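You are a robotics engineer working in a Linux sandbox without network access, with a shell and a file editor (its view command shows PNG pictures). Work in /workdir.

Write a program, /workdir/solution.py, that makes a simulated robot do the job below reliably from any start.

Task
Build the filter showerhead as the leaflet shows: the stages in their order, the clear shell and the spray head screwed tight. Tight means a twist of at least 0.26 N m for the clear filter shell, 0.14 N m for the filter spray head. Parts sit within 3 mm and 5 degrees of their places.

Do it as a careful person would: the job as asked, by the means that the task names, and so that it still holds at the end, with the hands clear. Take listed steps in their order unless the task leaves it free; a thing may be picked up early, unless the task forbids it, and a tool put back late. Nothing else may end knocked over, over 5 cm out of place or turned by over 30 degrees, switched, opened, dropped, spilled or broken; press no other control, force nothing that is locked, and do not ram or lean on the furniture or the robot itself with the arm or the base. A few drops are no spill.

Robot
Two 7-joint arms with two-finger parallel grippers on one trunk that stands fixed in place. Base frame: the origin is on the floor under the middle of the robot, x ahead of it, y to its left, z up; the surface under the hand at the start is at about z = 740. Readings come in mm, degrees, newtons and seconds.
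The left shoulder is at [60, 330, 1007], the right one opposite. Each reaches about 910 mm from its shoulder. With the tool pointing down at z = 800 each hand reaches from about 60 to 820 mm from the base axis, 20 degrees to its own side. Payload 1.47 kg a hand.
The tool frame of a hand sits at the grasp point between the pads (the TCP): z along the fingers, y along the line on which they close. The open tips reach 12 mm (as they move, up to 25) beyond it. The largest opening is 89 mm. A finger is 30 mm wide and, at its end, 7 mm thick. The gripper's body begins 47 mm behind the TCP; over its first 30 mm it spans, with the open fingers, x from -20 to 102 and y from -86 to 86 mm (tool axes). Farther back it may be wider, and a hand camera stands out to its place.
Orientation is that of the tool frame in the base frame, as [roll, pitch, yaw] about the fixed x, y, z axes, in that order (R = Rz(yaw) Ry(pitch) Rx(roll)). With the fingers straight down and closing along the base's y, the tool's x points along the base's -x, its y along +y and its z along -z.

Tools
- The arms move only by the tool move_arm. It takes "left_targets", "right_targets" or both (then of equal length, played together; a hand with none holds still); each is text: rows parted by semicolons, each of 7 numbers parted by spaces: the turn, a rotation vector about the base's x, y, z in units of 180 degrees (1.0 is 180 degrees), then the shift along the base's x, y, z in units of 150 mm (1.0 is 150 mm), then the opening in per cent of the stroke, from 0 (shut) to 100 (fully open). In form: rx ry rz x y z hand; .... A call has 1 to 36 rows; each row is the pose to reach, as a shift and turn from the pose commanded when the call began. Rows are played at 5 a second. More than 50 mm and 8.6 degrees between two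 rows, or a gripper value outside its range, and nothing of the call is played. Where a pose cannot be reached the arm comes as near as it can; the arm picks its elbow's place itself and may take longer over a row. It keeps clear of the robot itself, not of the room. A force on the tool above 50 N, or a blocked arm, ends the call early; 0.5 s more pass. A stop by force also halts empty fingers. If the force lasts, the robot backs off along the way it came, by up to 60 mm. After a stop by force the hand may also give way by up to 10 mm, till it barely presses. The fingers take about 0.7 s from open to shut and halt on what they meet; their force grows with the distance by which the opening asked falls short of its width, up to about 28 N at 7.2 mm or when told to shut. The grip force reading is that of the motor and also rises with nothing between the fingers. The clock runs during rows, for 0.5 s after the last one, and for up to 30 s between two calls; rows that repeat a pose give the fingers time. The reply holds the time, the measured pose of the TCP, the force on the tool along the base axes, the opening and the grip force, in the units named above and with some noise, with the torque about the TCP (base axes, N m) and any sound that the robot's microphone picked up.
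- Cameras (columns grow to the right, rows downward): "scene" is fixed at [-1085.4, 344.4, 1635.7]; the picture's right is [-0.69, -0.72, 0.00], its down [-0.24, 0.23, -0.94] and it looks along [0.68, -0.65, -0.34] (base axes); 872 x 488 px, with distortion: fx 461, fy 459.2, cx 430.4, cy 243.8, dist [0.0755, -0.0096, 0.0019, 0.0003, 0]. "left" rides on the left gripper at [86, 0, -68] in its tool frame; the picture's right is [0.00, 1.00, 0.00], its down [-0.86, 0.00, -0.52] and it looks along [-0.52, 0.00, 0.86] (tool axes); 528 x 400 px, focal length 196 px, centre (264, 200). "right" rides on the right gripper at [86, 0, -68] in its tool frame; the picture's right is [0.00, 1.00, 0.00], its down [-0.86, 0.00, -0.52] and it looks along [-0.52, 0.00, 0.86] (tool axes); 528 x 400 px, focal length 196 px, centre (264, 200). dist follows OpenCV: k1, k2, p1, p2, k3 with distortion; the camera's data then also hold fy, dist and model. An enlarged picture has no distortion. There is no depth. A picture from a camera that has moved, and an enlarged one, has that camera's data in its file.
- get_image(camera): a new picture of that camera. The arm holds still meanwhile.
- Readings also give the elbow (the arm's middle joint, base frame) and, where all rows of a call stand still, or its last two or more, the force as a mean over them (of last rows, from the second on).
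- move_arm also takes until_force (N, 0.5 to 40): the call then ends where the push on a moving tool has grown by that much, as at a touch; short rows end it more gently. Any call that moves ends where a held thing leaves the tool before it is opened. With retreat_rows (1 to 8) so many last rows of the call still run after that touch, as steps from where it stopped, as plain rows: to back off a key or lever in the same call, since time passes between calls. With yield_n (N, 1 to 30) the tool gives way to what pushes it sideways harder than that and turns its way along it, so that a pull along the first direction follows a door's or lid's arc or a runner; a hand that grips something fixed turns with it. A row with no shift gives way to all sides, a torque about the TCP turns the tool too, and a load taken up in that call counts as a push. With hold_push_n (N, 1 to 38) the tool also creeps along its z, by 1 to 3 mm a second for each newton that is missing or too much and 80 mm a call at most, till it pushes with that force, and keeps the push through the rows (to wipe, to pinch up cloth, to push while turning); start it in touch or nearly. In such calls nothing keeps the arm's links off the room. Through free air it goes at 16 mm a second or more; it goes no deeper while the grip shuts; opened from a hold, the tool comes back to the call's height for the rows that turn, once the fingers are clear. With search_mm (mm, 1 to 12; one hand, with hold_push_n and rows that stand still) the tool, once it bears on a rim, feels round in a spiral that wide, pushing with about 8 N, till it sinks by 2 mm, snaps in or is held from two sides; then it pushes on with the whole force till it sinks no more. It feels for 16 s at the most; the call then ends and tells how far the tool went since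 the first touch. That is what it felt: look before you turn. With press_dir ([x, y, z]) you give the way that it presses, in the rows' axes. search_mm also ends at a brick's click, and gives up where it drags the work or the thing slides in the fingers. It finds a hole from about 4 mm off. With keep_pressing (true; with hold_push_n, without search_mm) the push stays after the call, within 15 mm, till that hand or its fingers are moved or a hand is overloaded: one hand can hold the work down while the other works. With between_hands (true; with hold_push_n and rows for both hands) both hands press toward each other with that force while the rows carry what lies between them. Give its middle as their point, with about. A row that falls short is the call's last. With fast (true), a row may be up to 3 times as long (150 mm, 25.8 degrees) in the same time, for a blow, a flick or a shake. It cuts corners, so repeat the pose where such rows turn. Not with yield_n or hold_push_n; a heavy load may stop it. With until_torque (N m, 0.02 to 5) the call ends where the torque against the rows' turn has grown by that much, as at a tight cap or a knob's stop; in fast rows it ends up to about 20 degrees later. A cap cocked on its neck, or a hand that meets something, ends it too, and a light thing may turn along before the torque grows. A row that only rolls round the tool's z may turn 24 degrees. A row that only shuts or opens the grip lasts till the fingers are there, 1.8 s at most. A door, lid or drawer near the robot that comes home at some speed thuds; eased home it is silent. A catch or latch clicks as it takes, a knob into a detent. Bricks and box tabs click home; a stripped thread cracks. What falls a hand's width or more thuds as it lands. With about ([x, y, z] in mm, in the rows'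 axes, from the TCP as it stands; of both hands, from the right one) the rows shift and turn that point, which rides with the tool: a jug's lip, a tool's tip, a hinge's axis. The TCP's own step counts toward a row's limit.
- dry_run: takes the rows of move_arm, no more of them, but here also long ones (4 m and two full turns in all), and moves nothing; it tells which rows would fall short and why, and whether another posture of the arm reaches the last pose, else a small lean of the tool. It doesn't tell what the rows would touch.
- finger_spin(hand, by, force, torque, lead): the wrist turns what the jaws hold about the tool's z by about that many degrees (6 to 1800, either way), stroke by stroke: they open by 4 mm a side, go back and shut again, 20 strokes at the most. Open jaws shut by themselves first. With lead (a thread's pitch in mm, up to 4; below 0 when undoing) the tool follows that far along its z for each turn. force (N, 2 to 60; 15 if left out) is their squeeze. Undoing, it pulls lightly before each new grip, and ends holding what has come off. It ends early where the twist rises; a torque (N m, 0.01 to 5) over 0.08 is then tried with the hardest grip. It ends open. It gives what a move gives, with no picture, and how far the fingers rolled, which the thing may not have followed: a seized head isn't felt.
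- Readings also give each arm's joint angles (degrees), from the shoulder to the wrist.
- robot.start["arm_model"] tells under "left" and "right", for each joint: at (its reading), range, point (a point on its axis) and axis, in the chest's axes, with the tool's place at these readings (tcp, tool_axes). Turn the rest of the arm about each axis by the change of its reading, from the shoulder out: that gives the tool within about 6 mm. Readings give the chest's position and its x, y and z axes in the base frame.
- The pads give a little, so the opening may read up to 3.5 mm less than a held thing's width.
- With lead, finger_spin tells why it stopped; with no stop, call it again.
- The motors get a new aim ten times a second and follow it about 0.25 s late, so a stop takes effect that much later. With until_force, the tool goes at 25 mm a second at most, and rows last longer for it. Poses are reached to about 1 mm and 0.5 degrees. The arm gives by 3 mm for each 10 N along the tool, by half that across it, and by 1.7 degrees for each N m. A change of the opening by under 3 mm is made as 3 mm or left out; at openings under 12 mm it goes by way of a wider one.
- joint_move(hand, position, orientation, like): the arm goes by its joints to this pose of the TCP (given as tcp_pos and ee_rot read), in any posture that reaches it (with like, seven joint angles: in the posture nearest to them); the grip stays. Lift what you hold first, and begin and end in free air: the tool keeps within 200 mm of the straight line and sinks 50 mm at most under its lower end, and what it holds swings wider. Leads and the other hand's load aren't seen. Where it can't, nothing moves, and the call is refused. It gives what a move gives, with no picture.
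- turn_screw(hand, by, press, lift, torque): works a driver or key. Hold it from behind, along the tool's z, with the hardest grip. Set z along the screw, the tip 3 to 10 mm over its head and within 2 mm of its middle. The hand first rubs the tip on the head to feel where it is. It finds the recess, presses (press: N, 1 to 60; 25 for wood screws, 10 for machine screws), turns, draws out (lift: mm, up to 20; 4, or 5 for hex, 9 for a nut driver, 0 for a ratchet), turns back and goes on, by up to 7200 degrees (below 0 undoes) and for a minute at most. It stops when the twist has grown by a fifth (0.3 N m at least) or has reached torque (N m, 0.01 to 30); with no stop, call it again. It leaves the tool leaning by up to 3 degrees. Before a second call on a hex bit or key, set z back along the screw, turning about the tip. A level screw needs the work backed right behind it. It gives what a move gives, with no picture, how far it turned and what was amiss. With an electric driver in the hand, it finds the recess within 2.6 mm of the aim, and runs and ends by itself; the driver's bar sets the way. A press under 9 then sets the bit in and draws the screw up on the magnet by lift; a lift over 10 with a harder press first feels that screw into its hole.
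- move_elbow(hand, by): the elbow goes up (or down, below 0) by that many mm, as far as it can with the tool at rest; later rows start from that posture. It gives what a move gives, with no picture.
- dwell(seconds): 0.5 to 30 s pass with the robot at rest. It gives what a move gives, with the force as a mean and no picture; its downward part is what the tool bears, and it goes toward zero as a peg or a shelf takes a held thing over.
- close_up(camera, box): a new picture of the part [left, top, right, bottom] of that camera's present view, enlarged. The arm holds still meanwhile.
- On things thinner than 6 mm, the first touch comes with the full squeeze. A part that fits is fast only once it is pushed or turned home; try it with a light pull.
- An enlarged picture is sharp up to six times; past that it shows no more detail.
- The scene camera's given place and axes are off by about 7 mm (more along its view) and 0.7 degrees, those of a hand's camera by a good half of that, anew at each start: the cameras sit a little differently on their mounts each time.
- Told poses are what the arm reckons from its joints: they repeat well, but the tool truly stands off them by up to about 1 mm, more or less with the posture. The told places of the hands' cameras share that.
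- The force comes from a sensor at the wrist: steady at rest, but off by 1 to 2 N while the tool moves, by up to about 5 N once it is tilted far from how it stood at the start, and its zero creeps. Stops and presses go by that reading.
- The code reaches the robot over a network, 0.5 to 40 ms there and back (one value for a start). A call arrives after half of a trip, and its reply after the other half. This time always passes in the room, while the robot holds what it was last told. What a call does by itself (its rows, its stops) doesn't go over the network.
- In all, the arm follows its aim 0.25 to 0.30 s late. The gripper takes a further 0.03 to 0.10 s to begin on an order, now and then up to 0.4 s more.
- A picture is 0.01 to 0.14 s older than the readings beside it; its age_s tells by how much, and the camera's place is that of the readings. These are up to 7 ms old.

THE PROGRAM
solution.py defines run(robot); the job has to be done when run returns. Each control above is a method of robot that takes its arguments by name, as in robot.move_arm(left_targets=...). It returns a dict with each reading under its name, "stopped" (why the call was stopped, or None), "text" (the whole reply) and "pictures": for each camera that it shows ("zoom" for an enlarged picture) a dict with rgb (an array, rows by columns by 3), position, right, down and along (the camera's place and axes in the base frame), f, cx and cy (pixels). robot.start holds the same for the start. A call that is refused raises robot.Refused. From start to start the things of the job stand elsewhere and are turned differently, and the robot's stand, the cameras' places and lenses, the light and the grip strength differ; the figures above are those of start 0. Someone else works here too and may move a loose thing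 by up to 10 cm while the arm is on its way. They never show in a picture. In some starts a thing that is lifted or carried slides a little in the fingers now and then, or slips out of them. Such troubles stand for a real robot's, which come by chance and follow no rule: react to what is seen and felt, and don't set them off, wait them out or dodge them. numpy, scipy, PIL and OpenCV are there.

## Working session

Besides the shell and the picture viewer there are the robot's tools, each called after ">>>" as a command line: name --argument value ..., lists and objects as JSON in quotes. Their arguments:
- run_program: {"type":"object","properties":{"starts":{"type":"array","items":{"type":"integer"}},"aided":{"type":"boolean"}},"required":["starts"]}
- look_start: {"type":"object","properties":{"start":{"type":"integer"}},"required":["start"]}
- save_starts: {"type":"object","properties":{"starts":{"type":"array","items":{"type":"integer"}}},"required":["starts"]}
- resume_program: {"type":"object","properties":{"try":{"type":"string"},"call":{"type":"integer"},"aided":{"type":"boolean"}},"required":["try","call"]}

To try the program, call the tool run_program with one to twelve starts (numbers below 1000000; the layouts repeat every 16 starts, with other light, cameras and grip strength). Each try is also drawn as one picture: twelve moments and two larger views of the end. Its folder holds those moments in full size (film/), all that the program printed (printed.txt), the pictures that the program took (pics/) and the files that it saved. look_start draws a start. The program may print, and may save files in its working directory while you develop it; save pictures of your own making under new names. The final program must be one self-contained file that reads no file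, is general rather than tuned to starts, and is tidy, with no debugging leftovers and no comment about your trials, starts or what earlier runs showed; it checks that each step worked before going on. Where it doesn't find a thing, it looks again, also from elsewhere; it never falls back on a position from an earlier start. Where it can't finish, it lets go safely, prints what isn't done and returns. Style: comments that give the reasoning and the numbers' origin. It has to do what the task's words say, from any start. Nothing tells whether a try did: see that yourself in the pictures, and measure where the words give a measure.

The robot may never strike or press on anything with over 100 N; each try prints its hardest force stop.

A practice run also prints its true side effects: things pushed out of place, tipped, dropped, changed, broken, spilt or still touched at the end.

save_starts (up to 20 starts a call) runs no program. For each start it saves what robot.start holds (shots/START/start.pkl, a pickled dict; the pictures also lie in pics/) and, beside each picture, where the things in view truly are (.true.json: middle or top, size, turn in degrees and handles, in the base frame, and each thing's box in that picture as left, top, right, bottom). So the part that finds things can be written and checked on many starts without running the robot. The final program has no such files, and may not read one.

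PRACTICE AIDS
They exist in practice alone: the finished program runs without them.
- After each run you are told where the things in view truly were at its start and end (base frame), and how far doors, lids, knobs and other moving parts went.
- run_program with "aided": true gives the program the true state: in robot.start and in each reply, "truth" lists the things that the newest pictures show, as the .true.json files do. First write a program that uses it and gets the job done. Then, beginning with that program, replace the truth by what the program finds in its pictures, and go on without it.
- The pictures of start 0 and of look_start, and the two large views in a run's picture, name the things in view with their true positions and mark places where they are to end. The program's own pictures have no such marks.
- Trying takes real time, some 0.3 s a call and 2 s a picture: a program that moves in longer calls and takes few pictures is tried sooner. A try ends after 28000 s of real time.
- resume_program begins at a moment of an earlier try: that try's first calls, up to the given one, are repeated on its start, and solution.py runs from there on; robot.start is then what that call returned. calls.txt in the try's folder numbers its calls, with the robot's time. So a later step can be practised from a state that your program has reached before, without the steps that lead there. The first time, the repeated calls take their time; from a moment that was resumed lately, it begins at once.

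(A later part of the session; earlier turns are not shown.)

```bash
cd /workdir; cat dev/src/55_bench.py; cat dev/src/90_dev.py; cat dev/t53.py
```

```text
# ------------------------------------------------------- moving and looking

HOVER = 70  # mm over a grip at which the fingertips clear every part
# Lookouts over each half of the board: the camera's shift ahead and outward, and the radius in view.
LOOKOUTS = ((0, 250, 250), (-100, 190, 300), (40, 340, 450), (-60, 280, 450))
# Winding, lean, distance and the target's place in the picture; the last ones stand in for those that fail.
CALIBRATION_VIEWS = ((90, -30, 400, 0, 0), (20, 0, 260, 0, 0), (90, 10, 270, 0, -35), (135, -20, 280, 35, 0),
                     (135, -20, 280, -35, 0), (180, -10, 400, 0, -20), (250, 0, 260, 0, 0), (170, -25, 260, 0, 0),
                     (210, 15, 270, 0, -30), (290, 10, 280, 0, -10), (140, -35, 330, 0, 0), (45, -15, 300, 0, 0),
                     (0, 10, 290, 0, -20), (110, -35, 270, 0, 10))


class Bench:
    """Both arms, and what they know of the table. One arm works at a time."""

    def __init__(self, robot):
        self.arms = Arm(robot, "left"), Arm(robot, "right")
        self.table, self.parts = None, []

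    # -- moving

    def route(self, arm, goal):
        """Straight up, across and straight down to the goal, as low as leaves 15 mm to spare.
        Empty where the arm can't reach that high."""
        relief, points, way = Relief(self.table), arm.cloud(), [arm.hand] + arm.way(arm.hand, goal)
        steps = [[start] + arm.way(start, end, 10) for start, end in zip(way, way[1:])]
        needed = [max(max(-relief.headroom(hand.world(points), 15), 15 - relief.headroom(hand.world(points), 2))
                      for hand in step) for step in steps]
        for first, last in sorted(itertools.product(range(0, 200, 10), repeat=2), key=sum):
            lifts = np.linspace(first, last, len(way))
            across = [hand.shifted(UP * lift) for hand, lift in zip(way, lifts)]
            if (np.minimum(lifts[1:], lifts[:-1]) >= needed).all() and arm.strain(*across[:0:-2]) < np.inf:
                # A repeated pose keeps the lagging arm from cutting the corner.
                return (arm.way(arm.hand, across[0], 15) + across[:bool(first)]
                        + [hand for leg in zip(across, across[1:]) for hand in arm.way(*leg, 48)]  # a row takes 50 mm
                        + (across[-1:] * 2 + arm.way(across[-1], goal, 15) if last else []))
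        return []

    def travel(self, arm, goal):
        if arm.joints[5] < 0 or not arm.follow(self.route(arm, goal)):
            # A flipped wrist or a drifted elbow is set right well away from the work, and the way begun from there.
            rest = self.rest(arm)
            arm.shift(UP * np.clip(rest.origin[2] - arm.hand.origin[2], 0, 200))
            if not arm.follow(arm.way(arm.hand, rest)):
                arm.shift(rest.origin - arm.hand.origin)
            arm.swing_to(rest)
            if not arm.follow(self.route(arm, goal)):
                arm.missed.append(goal)
                raise Failure("the arm doesn't reach its aim")

    def rest(self, arm):
        return Frame([REST[0], arm.sign * REST[1], self.table.board.origin[2] + 320], tool(arm.sign * 60))

    def park(self, arm):
        rest = self.rest(arm)
        if norm(arm.hand.origin - rest.origin) > 20:
            self.travel(arm, rest)
            if abs(arm.posture(rest) - arm.joints).max() > 30:  # rows let the elbow drift
                arm.swing_to(rest)

    def withdraw(self):
        for arm in self.by_turn() if self.table else ():
            self.park(arm)

    def by_turn(self):
        """The arm that is at work, then the other."""
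        return sorted(self.arms, key=lambda arm: arm is not self.arm)

    def use(self, arm):
        self.arm = arm
        self.park(self.by_turn()[1])
        return arm

    def vantage(self, points, candidates):
        """Goes to the first of these hands that is free and whose camera has the points in sight.
        Tells whether there was one."""
        arm, relief = self.arm, Relief(self.table)
        for hand in candidates:
            eye, q = hand.world(CAMERA.origin), CAMERA.local(hand.local(points))
            seen = (abs(q[:, :2]) < 0.9 * q[:, 2:]).all(1) & ~behind_hand(hand, arm.opening, eye, points)
            for part, pose in [*self.table.loose.items()] + ([(arm.part, hand.world(arm.hold))] if arm.part else []):
                seen &= ~part.shape.hides(pose, points, eye)
            if seen.mean() > 0.9 and relief.headroom(hand.world(arm.cloud()), 15) > 0 and arm.strain(hand) < np.inf:
                if self.route(arm, hand):
                    self.travel(arm, hand)
                    return True
        return False

    # -- getting to know the place

    def prepare(self, retries=2):
        try:
            self.take_stock()
        except Failure as trouble:
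            if not retries:
                raise
            print(f"Trouble in looking round: {trouble}.")
            self.withdraw()
            self.prepare(retries - 1)

    def take_stock(self):
        """Finds the board, calibrates the cameras, reads the leaflet and finds the parts."""
        self.find_board()
        table = self.table
        next(self.leaflet_views())  # for now only so that the arms keep clear of it
        sockets, filled = zip(*(self.calibrate(self.use(arm)) for arm in self.arms))
        shared = np.mean(sockets, 0)
        for arm, socket in zip(self.arms, sockets):
            arm.offset, arm.hand = arm.offset + socket - shared, arm.hand.shifted(shared - socket)
        table.board = table.board.shifted(shared - table.board.world(SOCKET))
        readings = (read_leaflet(view, table.leaflet) for view in self.leaflet_views())
        self.parts = kit(next(order for order in readings if order))
        if any(filled):
            table.built = self.parts[:1]
        self.survey(self.parts[len(table.built):])

    def lookout(self, arm, middle, ahead, outward):
        """The camera looks straight down from 440 mm over the board, higher than the leaflet stands."""
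        axes = tool(arm.sign * 90, -28)
        eye = np.minimum(middle, [520, np.inf, np.inf]) + [ahead, arm.sign * outward, 440]
        return Frame(eye - axes @ CAMERA.origin, axes)

    def find_board(self):
        """Anywhere on the table (z = 740) that both arms reach."""
        guess = Frame([480, 0, 740 - TABLE_TOP], np.eye(3))
        for ahead, outward, _ in LOOKOUTS:
            for arm in self.arms:
                arm.swing_to(self.lookout(arm, guess.origin, ahead, outward))
            views = [arm.look() for arm in self.arms]
            board = find_frame(views, BORDER, guess, 240, 15, (10,))
            if board:
                self.table = Table(board)
                return
        raise Failure("the work board isn't in sight")

    def leaflet_views(self):
        """Pictures of the leaflet behind the board, from one place after another.
        Each is aimed at where the last one showed it."""
        table = self.table
        for distance, arm in itertools.product((480, 430, 530), self.by_turn()):
            guess = table.leaflet or table.board.shifted([220, 0, TABLE_TOP])
            middle = guess.world(SHEET_MIDDLE)
            self.use(arm)
            if self.vantage(middle[None], [viewpoint(middle, tool(0, lean), distance, 0, -12) for lean in (33, 45)]):
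                view = arm.look(middle, 240 if table.leaflet else 300)
                leaflet = find_frame([view], SHEET, guess, 140, 25, (10, 3.3, 1.1))
                if leaflet:
                    table.leaflet = leaflet
                    yield view
        raise Failure("the leaflet can't be read")

    def calibrate(self, arm):
        """Finds how the camera sits on its mount, from views of the socket (or of the base, should
        that stand in it already) from all sides. Returns where this arm reckons the socket to be,
        and whether the base is in it."""
        guess, yaw = self.table.board.world(SOCKET), bearing(self.table.board.axes[:, 0])
        seen, filled = [], 0
        for winding, lean, *place in CALIBRATION_VIEWS:
            if len(seen) < 8 and self.vantage(guess[None], [viewpoint(guess, tool(arm.sign * winding, lean), *place)]):
                view = arm.look(guess + UP * 10, 55)
                socket = find_socket(view, guess, yaw, 20)
                if socket is None:
                    poses = [Pose(guess - UP * (SOCKET[2] + z)) for z in (-10, -5, 0, 5, 10)]
                    pose = fit(BASE, [view], search(BASE, view, poses, grid(20, 1))[0], (10, 10, 10), 0.5)
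                    log('   base in socket?', pose)  #DEV
                    if pose.quality > 0.6:
                        socket, filled = pose.at(SOCKET[2]), filled + 1
                if socket is not None:
                    seen.append((view, (socket - view.eye) @ view.axes))
        if len(seen) < 5:
            raise Failure("the board's socket isn't in sight")

        def errors(unknowns):
            rows = [unknowns[:3] / 5, unknowns[3:6] / 0.5]  # the mount's stated errors, in mm and degrees
            for view, point in seen:
                view.remount(unknowns[:6])
                error = (unknowns[6:] - view.eye) @ view.axes - point
                # A view tells the direction to 0.25 mm, the distance about seven times worse.
                rows.append((error - 0.85 * unit(point) * (error @ unit(point))) / 0.25)
            return np.concatenate(rows)

        solution = least_squares(errors, np.r_[np.zeros(6), guess], loss="soft_l1").x
        log('CAL', arm.side, len(seen), solution, norm(errors(solution)[6:].reshape(-1, 3)) / 4)  #DEV
        arm.mount_error = solution[:6]
        return solution[6:], filled > len(seen) / 2

    # -- finding things

    def overlook(self, ahead, outward, radius):
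        """Each arm's picture of its half of the table. Notes where the board is by now,
        and forgets the parts that no longer lie where they did."""
        table = self.table
        for arm in self.by_turn():
            self.travel(arm, self.lookout(arm, table.board.origin, ahead, outward))
        views = {arm: arm.look(table.board.world(LEFT * arm.sign * 170), radius) for arm in self.arms}
        board = (find_frame(views.values(), BORDER, table.board, 12, 2, (3, 1))
                 or find_frame(views.values(), BORDER, table.board, 120, 20, (10, 3, 1)) or table.board)
        error = board.world(SOCKET) - table.board.world(SOCKET)  # up to 4 mm from this high; more is a true shift
        table.board = board.shifted(-error * (norm(error) < 4))
        for arm, view in views.items():
            arm.brown = view.brown = table.brown(view)
        table.loose = {part: pose for part, pose in table.loose.items()
                       if table.under(part) or any(table.still_there(part, view) for view in views.values())}
        return views

    def survey(self, wanted):
        """Looks where the loose parts are by now, from more lookouts while a wanted part is missing."""
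        table, tried = self.table, collections.defaultdict(list)
        for lookout in LOOKOUTS:
            views = self.overlook(*lookout)
            # The pale parts are told apart best in this order: the most marked pattern first, cotton last.
            parts = sorted(self.parts, key=lambda part: [HEAD, SCREEN, SHELL, BASE, part.shape].index(part.shape))
            patches = collections.defaultdict(list)
            for toppled, part in itertools.product((False, True), parts):
                known = table.loose[part].quality if part in table.loose else 0
                if part not in (*table.built, self.arm.part) and known < SURE + 0.1:
                    # A single picture is trusted less where a toppled part is concerned, which can lie in many ways.
                    tilts, needed = (part.tilts[1:], SURE + 0.2) if toppled else (part.tilts[:1], SURE - 0.05)
                    patches[part] += self.identify(part, views, tilts, max(known, needed))
            for part in wanted:
                patches[part].sort(key=lambda rough: -rough.quality)
                points = [rough.at(part.shape.height / 2) for rough in patches[part]]
                points = [point for point in points if all(norm(point - other) > 30 for other in tried[part])]
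                if points and part not in table.loose:
                    tried[part].append(points[0])
                    self.look_round(part, points[0])
            if all(part in table.loose for part in wanted):
                return

    def seek(self, part):
        self.survey([part])
        if part not in self.table.loose:
            raise Failure(f"the {part.name} isn't in sight")

    def identify(self, part, views, tilts, best_fit):
        """Takes a close look at the patches that might be the part, and notes the best if it beats best_fit.
        Returns their rough poses."""
        table, best_patch = self.table, 0
        patches = [(rough, arm) for arm in views for tilt in tilts for rough in table.spot(part, views[arm], tilt)]
        for rough, arm in sorted(patches, key=lambda patch: -patch[0].quality)[:6]:
            if rough.quality < best_patch - 0.15:
                break
            view = arm.look(rough.at(part.shape.height / 2), 70)
            pose = table.examine(part, view, rough)
            pose.quality -= 0.1 * sum(norm(other.foot - pose.foot) < 8 for other in table.refuted[part])
            log('   candidate', part.name, rough, '->', pose, versus(part, pose))  #DEV
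            if pose.quality > best_fit and part.looks_right(view, pose):
                table.loose[part], best_patch, best_fit = pose, rough.quality, pose.quality
        return [rough for rough, _ in patches]

    def look_round(self, part, point):
        """Seeks a part that may lean on something near the point, in pictures from three sides."""
        table, views = self.table, []
        arm = self.use(self.arms[int(point[1] < 0)])
        hands = [viewpoint(point, tool(arm.sign * winding, lean), distance)
                 for distance in (320, 400) for lean in (0, -20) for winding in range(0, 300, 20)]
        while len(views) < 3 and self.vantage(point[None], hands):
            views.append(arm.look(point, 45 + max(part.shape.radius, part.shape.height / 2)).among(table.things(part)))
            hands = [hand for hand in hands if angle(hand.world(CAMERA.origin) - point, views[-1].eye - point) > 36]
        pose = find_freely(part.shape, views, point, 30) if len(views) > 1 else Pose(point)
        log('ROUND', part.name, pose, versus(part, pose))  #DEV
        if pose.quality > SURE and any(part.looks_right(view, pose) for view in views):
            table.loose[part] = pose

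    def inspect(self, part):
        """The exact pose of a loose part that the hand is over."""
        arm, table = self.arm, self.table
        view = arm.look_at(part.shape, table.loose[part])
        pose = table.examine(part, view, table.loose[part])
        log('INSPECT', part.name, table.loose[part], '->', pose, versus(part, pose))  #DEV
        if pose.quality < SURE:
            table.refuted[part].append(table.loose.pop(part))
            raise Failure("it isn't where it was")
        table.loose[part] = pose
        return pose, view

    def locate_stack(self, over):
        """Looks exactly where the next part has to go: from as near to this hand as the view is free,
        because the arm's small errors change with its posture."""
        arm, table = self.arm, self.table
        socket, seat = table.board.world(SOCKET), table.seat(self.parts[0])
        radius, heights = (25, np.linspace(30, table.top() - seat.foot[2], 5)) if table.built else (18, SOCKET[2:])
        points = np.concatenate([seat.at(height) + level(np.arange(0, 360, 30)) * radius for height in heights])
        middle = points.mean(0)
        for winding in (0, 60, -60):
            near = [] if winding else [over.shifted(by) for by in sorted(grid(160, 20), key=norm)]
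            places = (0, -25), (0, -34), (35, 0), (-35, 0)  # in the picture, past what the hand holds
            upright = [viewpoint(middle, tool(arm.sign * (arm.winding(over) + winding + by), lean), 280, *place)
                       for by in (0, 40, -40) for lean in (-25, 0) for place in places]
            if not self.vantage(points, near + upright):
                continue
            view = arm.look(middle, 12 + norm(points - middle).max())
            if table.built:
                drift = table.drift(view, {arm.part: arm.hand.world(arm.hold)})
            else:
                found = find_socket(view, socket, bearing(table.board.axes[:, 0]), 6)
                drift = None if found is None else found - socket
                log('LOCATE socket', socket, found)  #DEV
            if drift is not None:
                table.board = table.board.shifted(drift * [1, 1, 0])
                return
        raise Failure("the work isn't where it was")

    def check_hold(self):
        """Looks how the part sits in the fingers by now."""
        arm, expected = self.arm, self.arm.hand.world(self.arm.hold)
        view = arm.look_at(arm.part.shape, expected, 18)
        pose = find_held(arm.part, view, expected)
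        arm.askew = pose.quality < 0.8 * SURE or angle(pose.axis, expected.axis) > 12  # a look errs by 8 at worst
        if arm.askew:
            raise Failure(f"the {arm.part.name} doesn't sit in the fingers as it should")
        arm.hold = arm.hand.local(pose)
        return view

    def seen_on_stack(self, part):
        """How the part sits on what is built, seen from low down where heights show well; None if it isn't there."""
        arm, table, seat = self.arm, self.table, self.table.seat(part)
        highest = table.top() - seat.foot[2] + 2
        middle, rim = seat.at(part.shape.height / 2), level(np.arange(0, 360, 20)) * part.shape.radius
        first, size, views = arm.winding(arm.hand), part.shape.radius + 14 + (highest + part.shape.height) / 3, []
        for winding in first + np.array([0, 180, 90, 270]):
            if self.vantage(middle + rim, (viewpoint(middle, tool(arm.sign * (winding + by), lean), 240)
                                           for lean in (15, 0) for by in (0, -25, 25))):
                views.append(arm.look(middle + UP * highest / 3, size))
                pose = table.on_stack(part, views)
                if pose or len(views) == 3:
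                    return pose
        return None



import pickle, sys, time, builtins, traceback
np.set_printoptions(suppress=True, precision=2, linewidth=250)
DEV = dict(n=0, truth={}, views=[], file=open('log.txt', 'w'), t=time.time(), keep=True)


def log(*a):
    builtins.print(f"#{DEV['n']}", *a, file=DEV['file'], flush=True)


def print(*a):
    log('PRINT', *a)
    if a[0] == f"The {globals().get('LAST')} is in its place.": raise SystemError
    if 'is in its place' not in a[0]: builtins.print(f"#{DEV['n']}", a[0].replace('Trouble with the ', '').replace('the arm was stopped on its way: stopped in ', '')[:90])


def trace(a, r):
    extra = [l for l in r['text'].split('\n') if not l.startswith(('left_', 'right_', 'chest', 'time_s', 'head pan', 'stops so far', 'truth')) and 'joints allow' not in l]
    f = sys._getframe(2); names = []
    while f and len(names) < 4 and f.f_code.co_name not in ('run', 'install'):
        if f.f_code.co_name not in ('play', 'call'): names.append(f.f_code.co_name)
        f = f.f_back
    log(f"      {'<'.join(names)} {a.side[0]} t{r['time_s']}/{time.time()-DEV['t']:.0f} p{np.round(a.hand.origin,1)} w{a.winding(a.hand):.0f} tilt{angle(a.hand.axes[:,2],-UP):.0f} F{a.force} T{a.torque} op{a.opening} g{r[a.side+'_gripper_force']} q{a.joints.round().astype(int)}", *[e[:200] for e in extra])


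def versus(part, pose):
    n = part.name.split(); n = n[0] if n[-1] == 'stage' else n[-1]
    c = pose.at(part.shape.height / 2)
    ts = [t for k, t in DEV['truth'].items() if k.startswith(n)]
    if not ts: return ''
    t = min(ts, key=lambda t: norm(c - t['centre']))
    return f"ERR{np.round(c - t['centre'], 1)} true tilt {t['tilt']} yaw {t['yaw']}" + ('' if t['n'] == DEV['n'] else f" (of #{t['n']})")


class Spy:
    def __init__(s, robot):
        s._r = robot; s.start = robot.start; s.Refused = robot.Refused; s._note(robot.start)
    def _note(s, r):
        for t in r.get('truth') or []:
            n = t['name'].split()
            n = n[0] if n[-1] == 'stage' else n[-1]
            if n == 'screen': n += str(sum(u['name'] == t['name'] for u in r['truth'][:r['truth'].index(t)]))
            DEV['truth'][n] = dict(t, n=DEV['n'])
    def __getattr__(s, k):
        def f(**kw):
            DEV['n'] += 1
            r = getattr(s._r, k)(**kw); s._note(r); return r
        return f


def _names(d): return {p.name: (q.foot, q.axis) for p, q in d.items()}
_vi = View.__init__
def _init(s, pic, arm):
    _vi(s, pic, arm); s.n = DEV['n']; job = DEV['job']; t = job.table
    f = sys._getframe(2)
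    while f.f_code.co_name.startswith(('look', '<')): f = f.f_back
    part = f.f_locals.get('part') or arm.part
    log('      picture', len(DEV['views']), f.f_code.co_name, arm.side)
    DEV['views'].append(dict(n=s.n, side=arm.side, hand=(s.hand.origin, s.hand.axes, s.opening), mount=arm.mount_error, offset=arm.offset, brown=arm.brown,
        why=f.f_code.co_name, part=part and part.name, hold=arm.part and (arm.hold.foot, arm.hold.axis), truths=dict(DEV['truth']),
        board=t and (t.board.origin, t.board.axes), leaflet=t and t.leaflet and (t.leaflet.origin, t.leaflet.axes), loose=t and _names(t.loose), built=t and len(t.built), fast=t and [p.name for p in t.fast]))
    if len(DEV['views']) == 1: DEV['views'][0].update(model=arm.robot.start['arm_model'], lens={a.side: {q: a.lens[q] for q in ('f', 'cx', 'cy')} for a in job.arms})
View.__init__ = _init
_ji = Job.__init__
def _jinit(s, robot): DEV['job'] = s; _ji(s, robot)
Job.__init__ = _jinit
_run = run
def run(robot):
    t = time.time()
    try: _run(Spy(robot))
    except SystemError: pass
    except Exception: log('CRASH', traceback.format_exc()); builtins.print('CRASH', traceback.format_exc()[-90:])
    finally:
        pickle.dump(DEV['views'], open('views.pkl', 'wb'))
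        builtins.print(DEV['n'], 'calls', len(DEV['views']), 'pictures', round(time.time() - t), 's, cpu', round(time.process_time()))
from t52 import *
def against(seed):
    n,tb,arms,p,tilt=scene(seed); rng=np.random.default_rng(seed); pose=tb.loose[p]; c=pose.at(p.shape.height/2)
    others=[q.at(o.shape.height/2) for o,q in tb.loose.items() if o is not p]
    aim=tb.board.world(SOCKET)+level(rng.uniform(0,360))*25 if rng.random()<.6 or not others else min(others,key=lambda q:norm(q-c))
    d=unit((aim-c)*[1,1,0])
    for _ in range(300):
        nxt=pose.shifted(d*1.5)
        if touching(tb,p,nxt) or abs(tb.set_down(p.shape,nxt).foot[2]-nxt.foot[2])>.2: break
        pose=nxt
    tb.loose[p]=pose; return n,tb,arms,p
if __name__=='__main__':
  for seed in range(int(sys.argv[1]),int(sys.argv[2])):
    n,tb,arms,p=against(seed); report(f'{seed} L{n}',tb,arms,p)
```

```bash
cd /workdir/dev; cat t52.py; cat t51.py | head -60; ls *.out *.txt 2>/dev/null | head -30
```

```text
"""cases against things: does the chain of recoveries get to a transfer?"""
from t51 import *
def solve(tb,arms,p):
    o=[]
    for _ in range(5):
        if plan_transfer(tb,arms,p).arm: return o+['ok']
        m=plan_move(tb,arms,p,tb.built)
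        if m: tb.loose[p]=m[1]; o.append('move'); continue
        for q in in_the_way(tb,arms,p):
            m=plan_move(tb,arms,q,K[:K.index(q)])
            if m: tb.loose[q]=m[1]; o.append('clear '+q.name); break
        if m: continue
        d=plan_drag(tb,arms,p)
        if not d: return o+['STUCK']
        tb.loose[p]=tb.loose[p].shifted(d[1]); o.append(f'drag{d[1][:2].round()} c{d[0].cost:.0f} sl{slant(d[0].hand):.0f}')
    return o+['LOOP']
def report(tag,tb,arms,p):
    t=time.time(); c=tb.loose[p].at(p.shape.height/2); ax=tb.loose[p].axis
    print(tag,p.name,(tb.board.local(c)-SOCKET)[:2].round(),'lf',round(tb.leaflet.local(c)[0]),'tilt',round(angle(ax,UP)),round(bearing(ax)),*solve(tb,arms,p),round(time.time()-t),'s',flush=True)
if __name__=='__main__':
    tb,arms=setup(11); tb=tb.supposing(K[:8],{}); p=KN['shell']; ax=turn(-AHEAD*91)@UP
    tb.loose[p]=tb.set_down(SHELL,Pose(np.array([533,-43,776.])-ax*55.5,ax)); report(619,tb,arms,p)
    tb,arms=setup(4); tb=tb.supposing(K[:4],{}); h=KN['spray head']; ax=turn(AHEAD*75)@UP
    tb.loose[h]=tb.set_down(HEAD,Pose(np.array([690,3,771.])-ax*32.5,ax)); report(612,tb,arms,K[4])
    for f in ('stuck0.pkl','stuck1000.pkl'):
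        for seed,n,k,L in pickle.load(open(f,'rb')):
            tb,arms=setup(n); tb.built=K[:k]; tb.loose={KN[a]:Pose(*q) for a,q in L.items()}; report(seed,tb,arms,K[k])
"""Monte Carlo: one part displaced (any resting attitude); is the job blocked?  t51.py seed count"""
from t23 import *
import time,_all
_all.log=lambda *a:None
def touching(tb,p,pose):
    a=p.shape.cloud(pose)
    from scipy.spatial import cKDTree
    for o,q in tb.things(p):
        if norm(q.foot-pose.foot)<250:
            if cKDTree(o.shape.cloud(q)).query(a)[0].min()<2 or norm((q.at(o.shape.height/2)-pose.at(p.shape.height/2))[:2])<25: return True
    return False
def scene(seed):
    rng=np.random.default_rng(seed)
    while True:
        n=rng.choice([k for k in range(16) if k!=2]); tb,arms=setup(n)
        sh=KN['shell']
        if plan_transfer(tb.supposing(K[:8],{}),arms,sh).cost>=CRAMPED:
            if n not in MOVED: MOVED[n]=plan_move(tb,arms,sh,K[:8])
            if MOVED[n]: tb.loose[sh]=MOVED[n][1]
        k=rng.integers(11); p=K[k]
        if p not in tb.loose: continue
        tb=tb.supposing(K[:k],{})
        for _ in range(50):
            tilt=p.tilts[0] if rng.random()<.5 else rng.choice(p.tilts)
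            if p.shape is STAGE and rng.random()<.8: tilt=0
            if p is sh and rng.random()<.8: tilt=91
            ax=turn(level(rng.uniform(0,360))*tilt)@UP
            s=rng.random()*(rng.random()<.5)
            c=tb.loose[p].at(p.shape.height/2)*(1-s)+s*tb.board.world(SOCKET)+level(rng.uniform(0,360))*rng.uniform(0,100)
            pose=tb.set_down(p.shape,Pose(c-ax*p.shape.height/2,ax))
            if p.shape.cloud(pose)[:,2].min()>tb.board.origin[2]+1 or touching(tb,p,pose): continue
            if tb.leaflet.local(p.shape.cloud(pose))[:,0].max()>0 or tb.board.local(c)[0]<-195: continue
            tb.loose[p]=pose; return n,tb,arms,p,tilt
MOVED={}
if __name__=='__main__':
    out=[]
    for seed in range(int(sys.argv[1]),int(sys.argv[2])):
        n,tb,arms,p,tilt=scene(seed); t=time.time()
        r='ok' if plan_transfer(tb,arms,p).cost<np.inf else 'move' if plan_move(tb,arms,p,tb.built) else 'STUCK'
        c=tb.loose[p].at(p.shape.height/2)
        print(r,seed,n,p.name,tilt,'xy',c[:2].round(),'rel socket',(tb.board.local(c)-SOCKET)[:2].round(),'leaflet',tb.leaflet.local(c)[:2].round(),'ax',round(bearing(tb.loose[p].axis)),round(time.time()-t,1),flush=True)
        if r=='STUCK': out.append((seed,n,K.index(p),{q.name:(v.foot,v.axis) for q,v in tb.loose.items()}))
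    pickle.dump(out,open(f'stuck{sys.argv[1]}.pkl','wb'))
o1.txt
o2.txt
```

```bash
cd /workdir/dev; cat src/10_head.py; sed -n 1,120p src/20_view.py
```

```text
"""Builds the filter showerhead: the base into the board's socket, then seal, screen, the four stages
in the leaflet's order and the second screen onto it, the shell screwed on, the restrictor into the
shell's neck and the spray head screwed on.

Seeing: each hand camera is first calibrated on the socket. A part is spotted by its colour from high
over the table, and placed to about half a millimetre by fitting its outline to a close picture.
Planning: grips and paths are chosen against a height map of the table and a model of the arm.
Doing: the next step always follows from what was last seen and felt, so a part that has slipped
or been moved is simply found and taken again.

Lengths are in mm, angles in degrees, forces in N and twists in N m.
"""
import collections
import copy
import functools
import itertools

import cv2
import numpy as np
from scipy.ndimage import gaussian_filter1d
from scipy.optimize import least_squares
from scipy.spatial.transform import Rotation

AHEAD, LEFT, UP = np.eye(3)


class Failure(Exception):
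    """A step can't be completed."""


# ------------------------------------------------------------------ geometry

def norm(v):
    return np.linalg.norm(v, axis=-1)


def unit(v):
    return v / np.maximum(norm(v), 1e-12)[..., None]


def level(degrees):
    """The level unit vector at this angle from the base's x."""
    t = np.radians(degrees)
    return np.stack([np.cos(t), np.sin(t), 0 * t], -1)


def bearing(v):
    return np.degrees(np.arctan2(v[1], v[0]))


def wrap(angle, period=360.0):
    return (angle + period / 2) % period - period / 2


def turn(vector):
    """The matrix of a rotation vector in degrees."""
    return Rotation.from_rotvec(vector, degrees=True).as_matrix()


def turn_of(matrix):
    return Rotation.from_matrix(matrix).as_rotvec(degrees=True)


def angle(a, b):
    return np.degrees(np.arctan2(norm(np.cross(a, b)), a @ b))


def slant(hand):
    """How far the fingers are from pointing straight down."""
    return angle(hand.axes[:, 2], -UP)


def swing(a, b):
    """The smallest rotation, as a vector, that takes direction a to a nearby direction b."""
    return unit(np.cross(a, b)) * angle(a, b)


def basis(axis, across=None):
    """Axes with z along axis and y toward across; if that is left out, y is level."""
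    if across is None:
        across = LEFT if abs(axis[2]) > 0.995 else np.cross(UP, axis)
    x = unit(np.cross(across, axis))
    return np.array([x, np.cross(axis, x), axis]).T


def tool(heading, lean=0.0):
    """The tool's axes with the fingers down and the camera looking along heading.
    A positive lean swings the fingers forward, which lowers the camera."""
    return turn(UP * heading) @ turn([0, -lean, 0]) @ np.diag([-1.0, 1.0, -1.0])


def attitudes(tilt, step):
    """The axes that have this tilt from upright, at most step degrees apart."""
    count = int(np.ceil(360 * np.sin(np.radians(tilt)) / step - 0.01)) or 1
    return [turn(level(way) * tilt) @ UP for way in np.arange(count) * 360 / count]


def grid(span, step, u=AHEAD, v=LEFT):
    """Shifts up to span along the directions u and v."""
    k = np.arange(-int(span / step), int(span / step) + 1) * step
    return (k[:, None, None] * u + k[None, :, None] * v).reshape(-1, 3)


def cube(span, step):
    """Shifts up to span in all three directions."""
    return np.concatenate([grid(span, step) + lift for lift in np.unique(grid(span, step, UP, 0 * UP), axis=0)])


def joined(rows):
    """Joins the arrays that stand in the same column of these rows."""
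    return [np.concatenate(column) for column in zip(*rows)]


class Pose:
    """Where a round part is: the middle of its lower end, and its axis."""

    def __init__(self, foot, axis=UP, quality=0.0):
        self.foot, self.axis, self.quality = np.array(foot, float), unit(np.array(axis, float)), quality

    def at(self, height):
        return self.foot + self.axis * height

    def shifted(self, by):
        return Pose(self.foot + by, self.axis, self.quality)

    def turned(self, rotation, about):
        return Pose(about + turn(rotation) @ (self.foot - about), turn(rotation) @ self.axis, self.quality)

    def reversed(self, height):
        """End for end, for a part of this height."""
        return Pose(self.at(height), -self.axis, self.quality)

    def __repr__(self):  #DEV
        return f"{np.round(self.foot, 1)} ax{np.round(self.axis, 3)} q{self.quality:.2f}"  #DEV


class Frame:
    """A place and axes: those of a hand's tool, of the board or of the leaflet."""

    def __init__(self, origin, axes):
        self.origin, self.axes = np.array(origin, float), axes

    def shifted(self, by):
        return Frame(self.origin + by, self.axes)

    def turned(self, rotation, about):
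        return Frame(about + turn(rotation) @ (self.origin - about), turn(rotation) @ self.axes)

    def world(self, thing):
        """Points or a pose, from this frame to the base frame."""
        if isinstance(thing, Pose):
            return Pose(self.world(thing.foot), self.axes @ thing.axis, thing.quality)
        return self.origin + thing @ self.axes.T

    def local(self, thing):
        """Points or a pose, from the base frame to this one."""
        return Frame(-self.origin @ self.axes, self.axes.T).world(thing)


# -------------------------------------------------------------------- shapes

class Shape:
    """A turned part. profile: (radius, height) corners, anticlockwise round its half section.
    creases: corners that show as a line even where they aren't on the silhouette.
    blind: corners (with the side that follows each) that don't show reliably.
    reversible: its outline is the same either way up."""

    def __init__(self, profile, creases=(), blind=(), reversible=False):
        self.profile, self.creases, self.blind, self.reversible = np.array(profile, float), creases, blind, reversible
        self.radius, self.height = self.profile.max(0)
        section = np.zeros((1300, 320), np.uint8)  # 0.1 mm cells, from 2 mm under the foot
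        cv2.fillPoly(section, [np.round(self.profile * 10 + [0, 20]).astype(np.int32)], 1)
        self.section = cv2.erode(section, np.ones((3, 3)))
        self.clouds = {}

    def cloud(self, pose, step=3.0):
        """Points on the surface, at most step apart."""
        if step not in self.clouds:
            rings = np.concatenate([np.linspace(a, b, int(norm(b - a) / step) + 1, endpoint=False)
                                    for a, b in zip(self.profile, np.roll(self.profile, -1, 0))])
            self.clouds[step] = np.concatenate([
                level(np.linspace(0, 360, int(2 * np.pi * r / step) + 1, endpoint=False)) * r + UP * z
                for r, z in rings if r > 0])
        return Frame(pose.foot, basis(pose.axis)).world(self.clouds[step])

    def hides(self, pose, points, eye):
        """Which of the points lie behind this part's material, seen from eye."""
        rays, size = unit(eye - points), np.hypot(self.radius, self.height / 2)
        entry = np.maximum(((pose.at(self.height / 2) - points) * rays).sum(1) - size, 0)
        steps = entry[:, None] + np.r_[np.arange(0.5, 10, 0.5), np.arange(10, 2 * size, 2.5)]
        q = points[:, None] + rays[:, None] * steps[..., None] - pose.foot
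        z = q @ pose.axis
        r = np.sqrt(np.maximum((q * q).sum(-1) - z * z, 0))
        return self.section[np.clip(z * 10 + 20.5, 0, 1299).astype(int),
                            np.minimum(r * 10 + 0.5, 319).astype(int)].any(1)

    def outline(self, pose, eye, step=1.2):
        """Points and tangents of the edges seen from eye."""
        eye_z = (eye - pose.foot) @ pose.axis
        toward = eye - pose.at(eye_z)
        sides = np.roll(self.profile, -1, 0) - self.profile
        normals = unit(sides[:, ::-1] * [1, -1])
        # A side faces the eye at the azimuth t where a cos t + b > 0.
        a = normals[:, 0] * norm(toward)
        b = normals[:, 1] * (eye_z - self.profile[:, 1]) - normals[:, 0] * self.profile[:, 0]
        rows = []  # radius, height, azimuth, then the tangent: outward, around, along
        for i, (r, z) in enumerate(self.profile):
            if i in self.blind:
                continue
            t = np.linspace(0, 2 * np.pi, int(2 * np.pi * r / step), endpoint=False)
            before, after = (a[j] * np.cos(t) + b[j] > 0 for j in (i - 1, i))
            convex = sides[i - 1, 0] * sides[i, 1] > sides[i - 1, 1] * sides[i, 0]
            shows = ((before != after) & convex) | (before & after & (i in self.creases))
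            rows += [(r, z, azimuth, 0, 1, 0) for azimuth in t[shows]]
            if abs(b[i]) < abs(a[i]):
                count = int(norm(sides[i]) / step)
                rows += [(*(self.profile[i] + sides[i] * (k + 0.5) / count), way * np.arccos(-b[i] / a[i]),
                          sides[i, 0], 0, sides[i, 1]) for way in (1, -1) for k in range(count)]
        r, z, t, outward, around, along = np.array(rows).T[..., None]
        radial = np.cos(t) * unit(toward) + np.sin(t) * np.cross(pose.axis, unit(toward))
        points = pose.foot + radial * r + pose.axis * z
        tangents = unit(radial * outward + np.cross(pose.axis, radial) * around + pose.axis * along)
        seen = ~self.hides(pose, points, eye)
        return points[seen], tangents[seen]


class Stack:
    """Parts on one axis, to be fitted as one shape. It stands on the base's foot."""

    def __init__(self, parts):
        self.parts = parts
        self.radius = max(part.shape.radius for part in parts)
        self.height = max(part.seat + part.shape.height for part in parts)

    def outline(self, pose, eye, step):
        """As a Shape's, less what the parts hide of each other."""
        placed = [(part.shape, Pose(pose.at(part.seat), pose.axis)) for part in self.parts]
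        points, tangents = joined(shape.outline(at, eye, step) for shape, at in placed)
        seen = ~np.any([shape.hides(at, points, eye) for shape, at in placed], 0)
        return points[seen], tangents[seen]


# The kit's dimensions, measured on the parts in calibrated close-ups.
BASE = Shape([(0, 0), (13, 0), (13, 16), (26, 16), (29, 19.5), (29, 30), (24.9, 30), (24.9, 43.2), (24, 44),
              (6, 44), (6, 119), (4, 122), (0, 122)], creases=(11,), blind=(1, 2))
SEAL = Shape([(25.8, 0), (28, 0), (28.9, 1), (29, 3), (28.3, 4), (25.3, 4.2)], creases=(5,), reversible=True)
SCREEN = Shape([(7.4, 0), (21.8, 0), (22.35, 0.5), (22.35, 3.4), (21.8, 4), (7.4, 4), (6.4, 2)],
               creases=(5,), blind=(0, 6), reversible=True)
STAGE = Shape([(7.8, 0), (21.7, 0), (22.5, 1), (22.5, 13), (21.7, 14), (7.8, 14), (6.4, 12.2), (6.4, 1.8)],
              creases=(5, 6), reversible=True)
SHELL = Shape([(0, 0), (26, 0), (29.5, 0), (29.5, 16), (27, 20), (27, 88), (23.5, 94.5), (10.4, 97), (10.4, 111),
               (0, 111)])
RESTRICTOR = Shape([(0, 0), (6, 0), (6.75, 1), (6.8, 17), (6, 18), (0, 18)], reversible=True)
HEAD = Shape([(0, 0), (15, 0), (15, 23), (10, 27), (10, 30), (14, 39), (29, 52.7), (29, 62.8), (27.5, 65), (26, 65),
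              (0, 65)], creases=(9,))

# What has a colour of its own on the parts whose chrome mirrors the board.
BASE_BOSS = Shape([(0, 38), (24.9, 38), (24.9, 44), (0, 44)])
HEAD_FACE = Shape([(0, 64), (26, 64), (26, 65), (0, 65)])

SOCKET_FLATS = 27.6  # across the flats of the hexagonal socket in the board's block


# ------------------------------------------------------------------ pictures

SURE = 0.5  # a fit counts if this share of its outline lies on edges; in clutter a third does so by chance


def disc(radius):
    return cv2.getStructuringElement(cv2.MORPH_ELLIPSE, (2 * int(radius) + 1,) * 2)


def tint(colours):
    """Logarithms of red over green, of blue over green and of the brightness. Light and camera
    only add to these, so they drop out of the difference between two things in one picture."""
    logs = np.log(colours + 8)
    return np.stack([logs[..., 0] - logs[..., 1], logs[..., 2] - logs[..., 1], logs.mean(-1)], -1)
```

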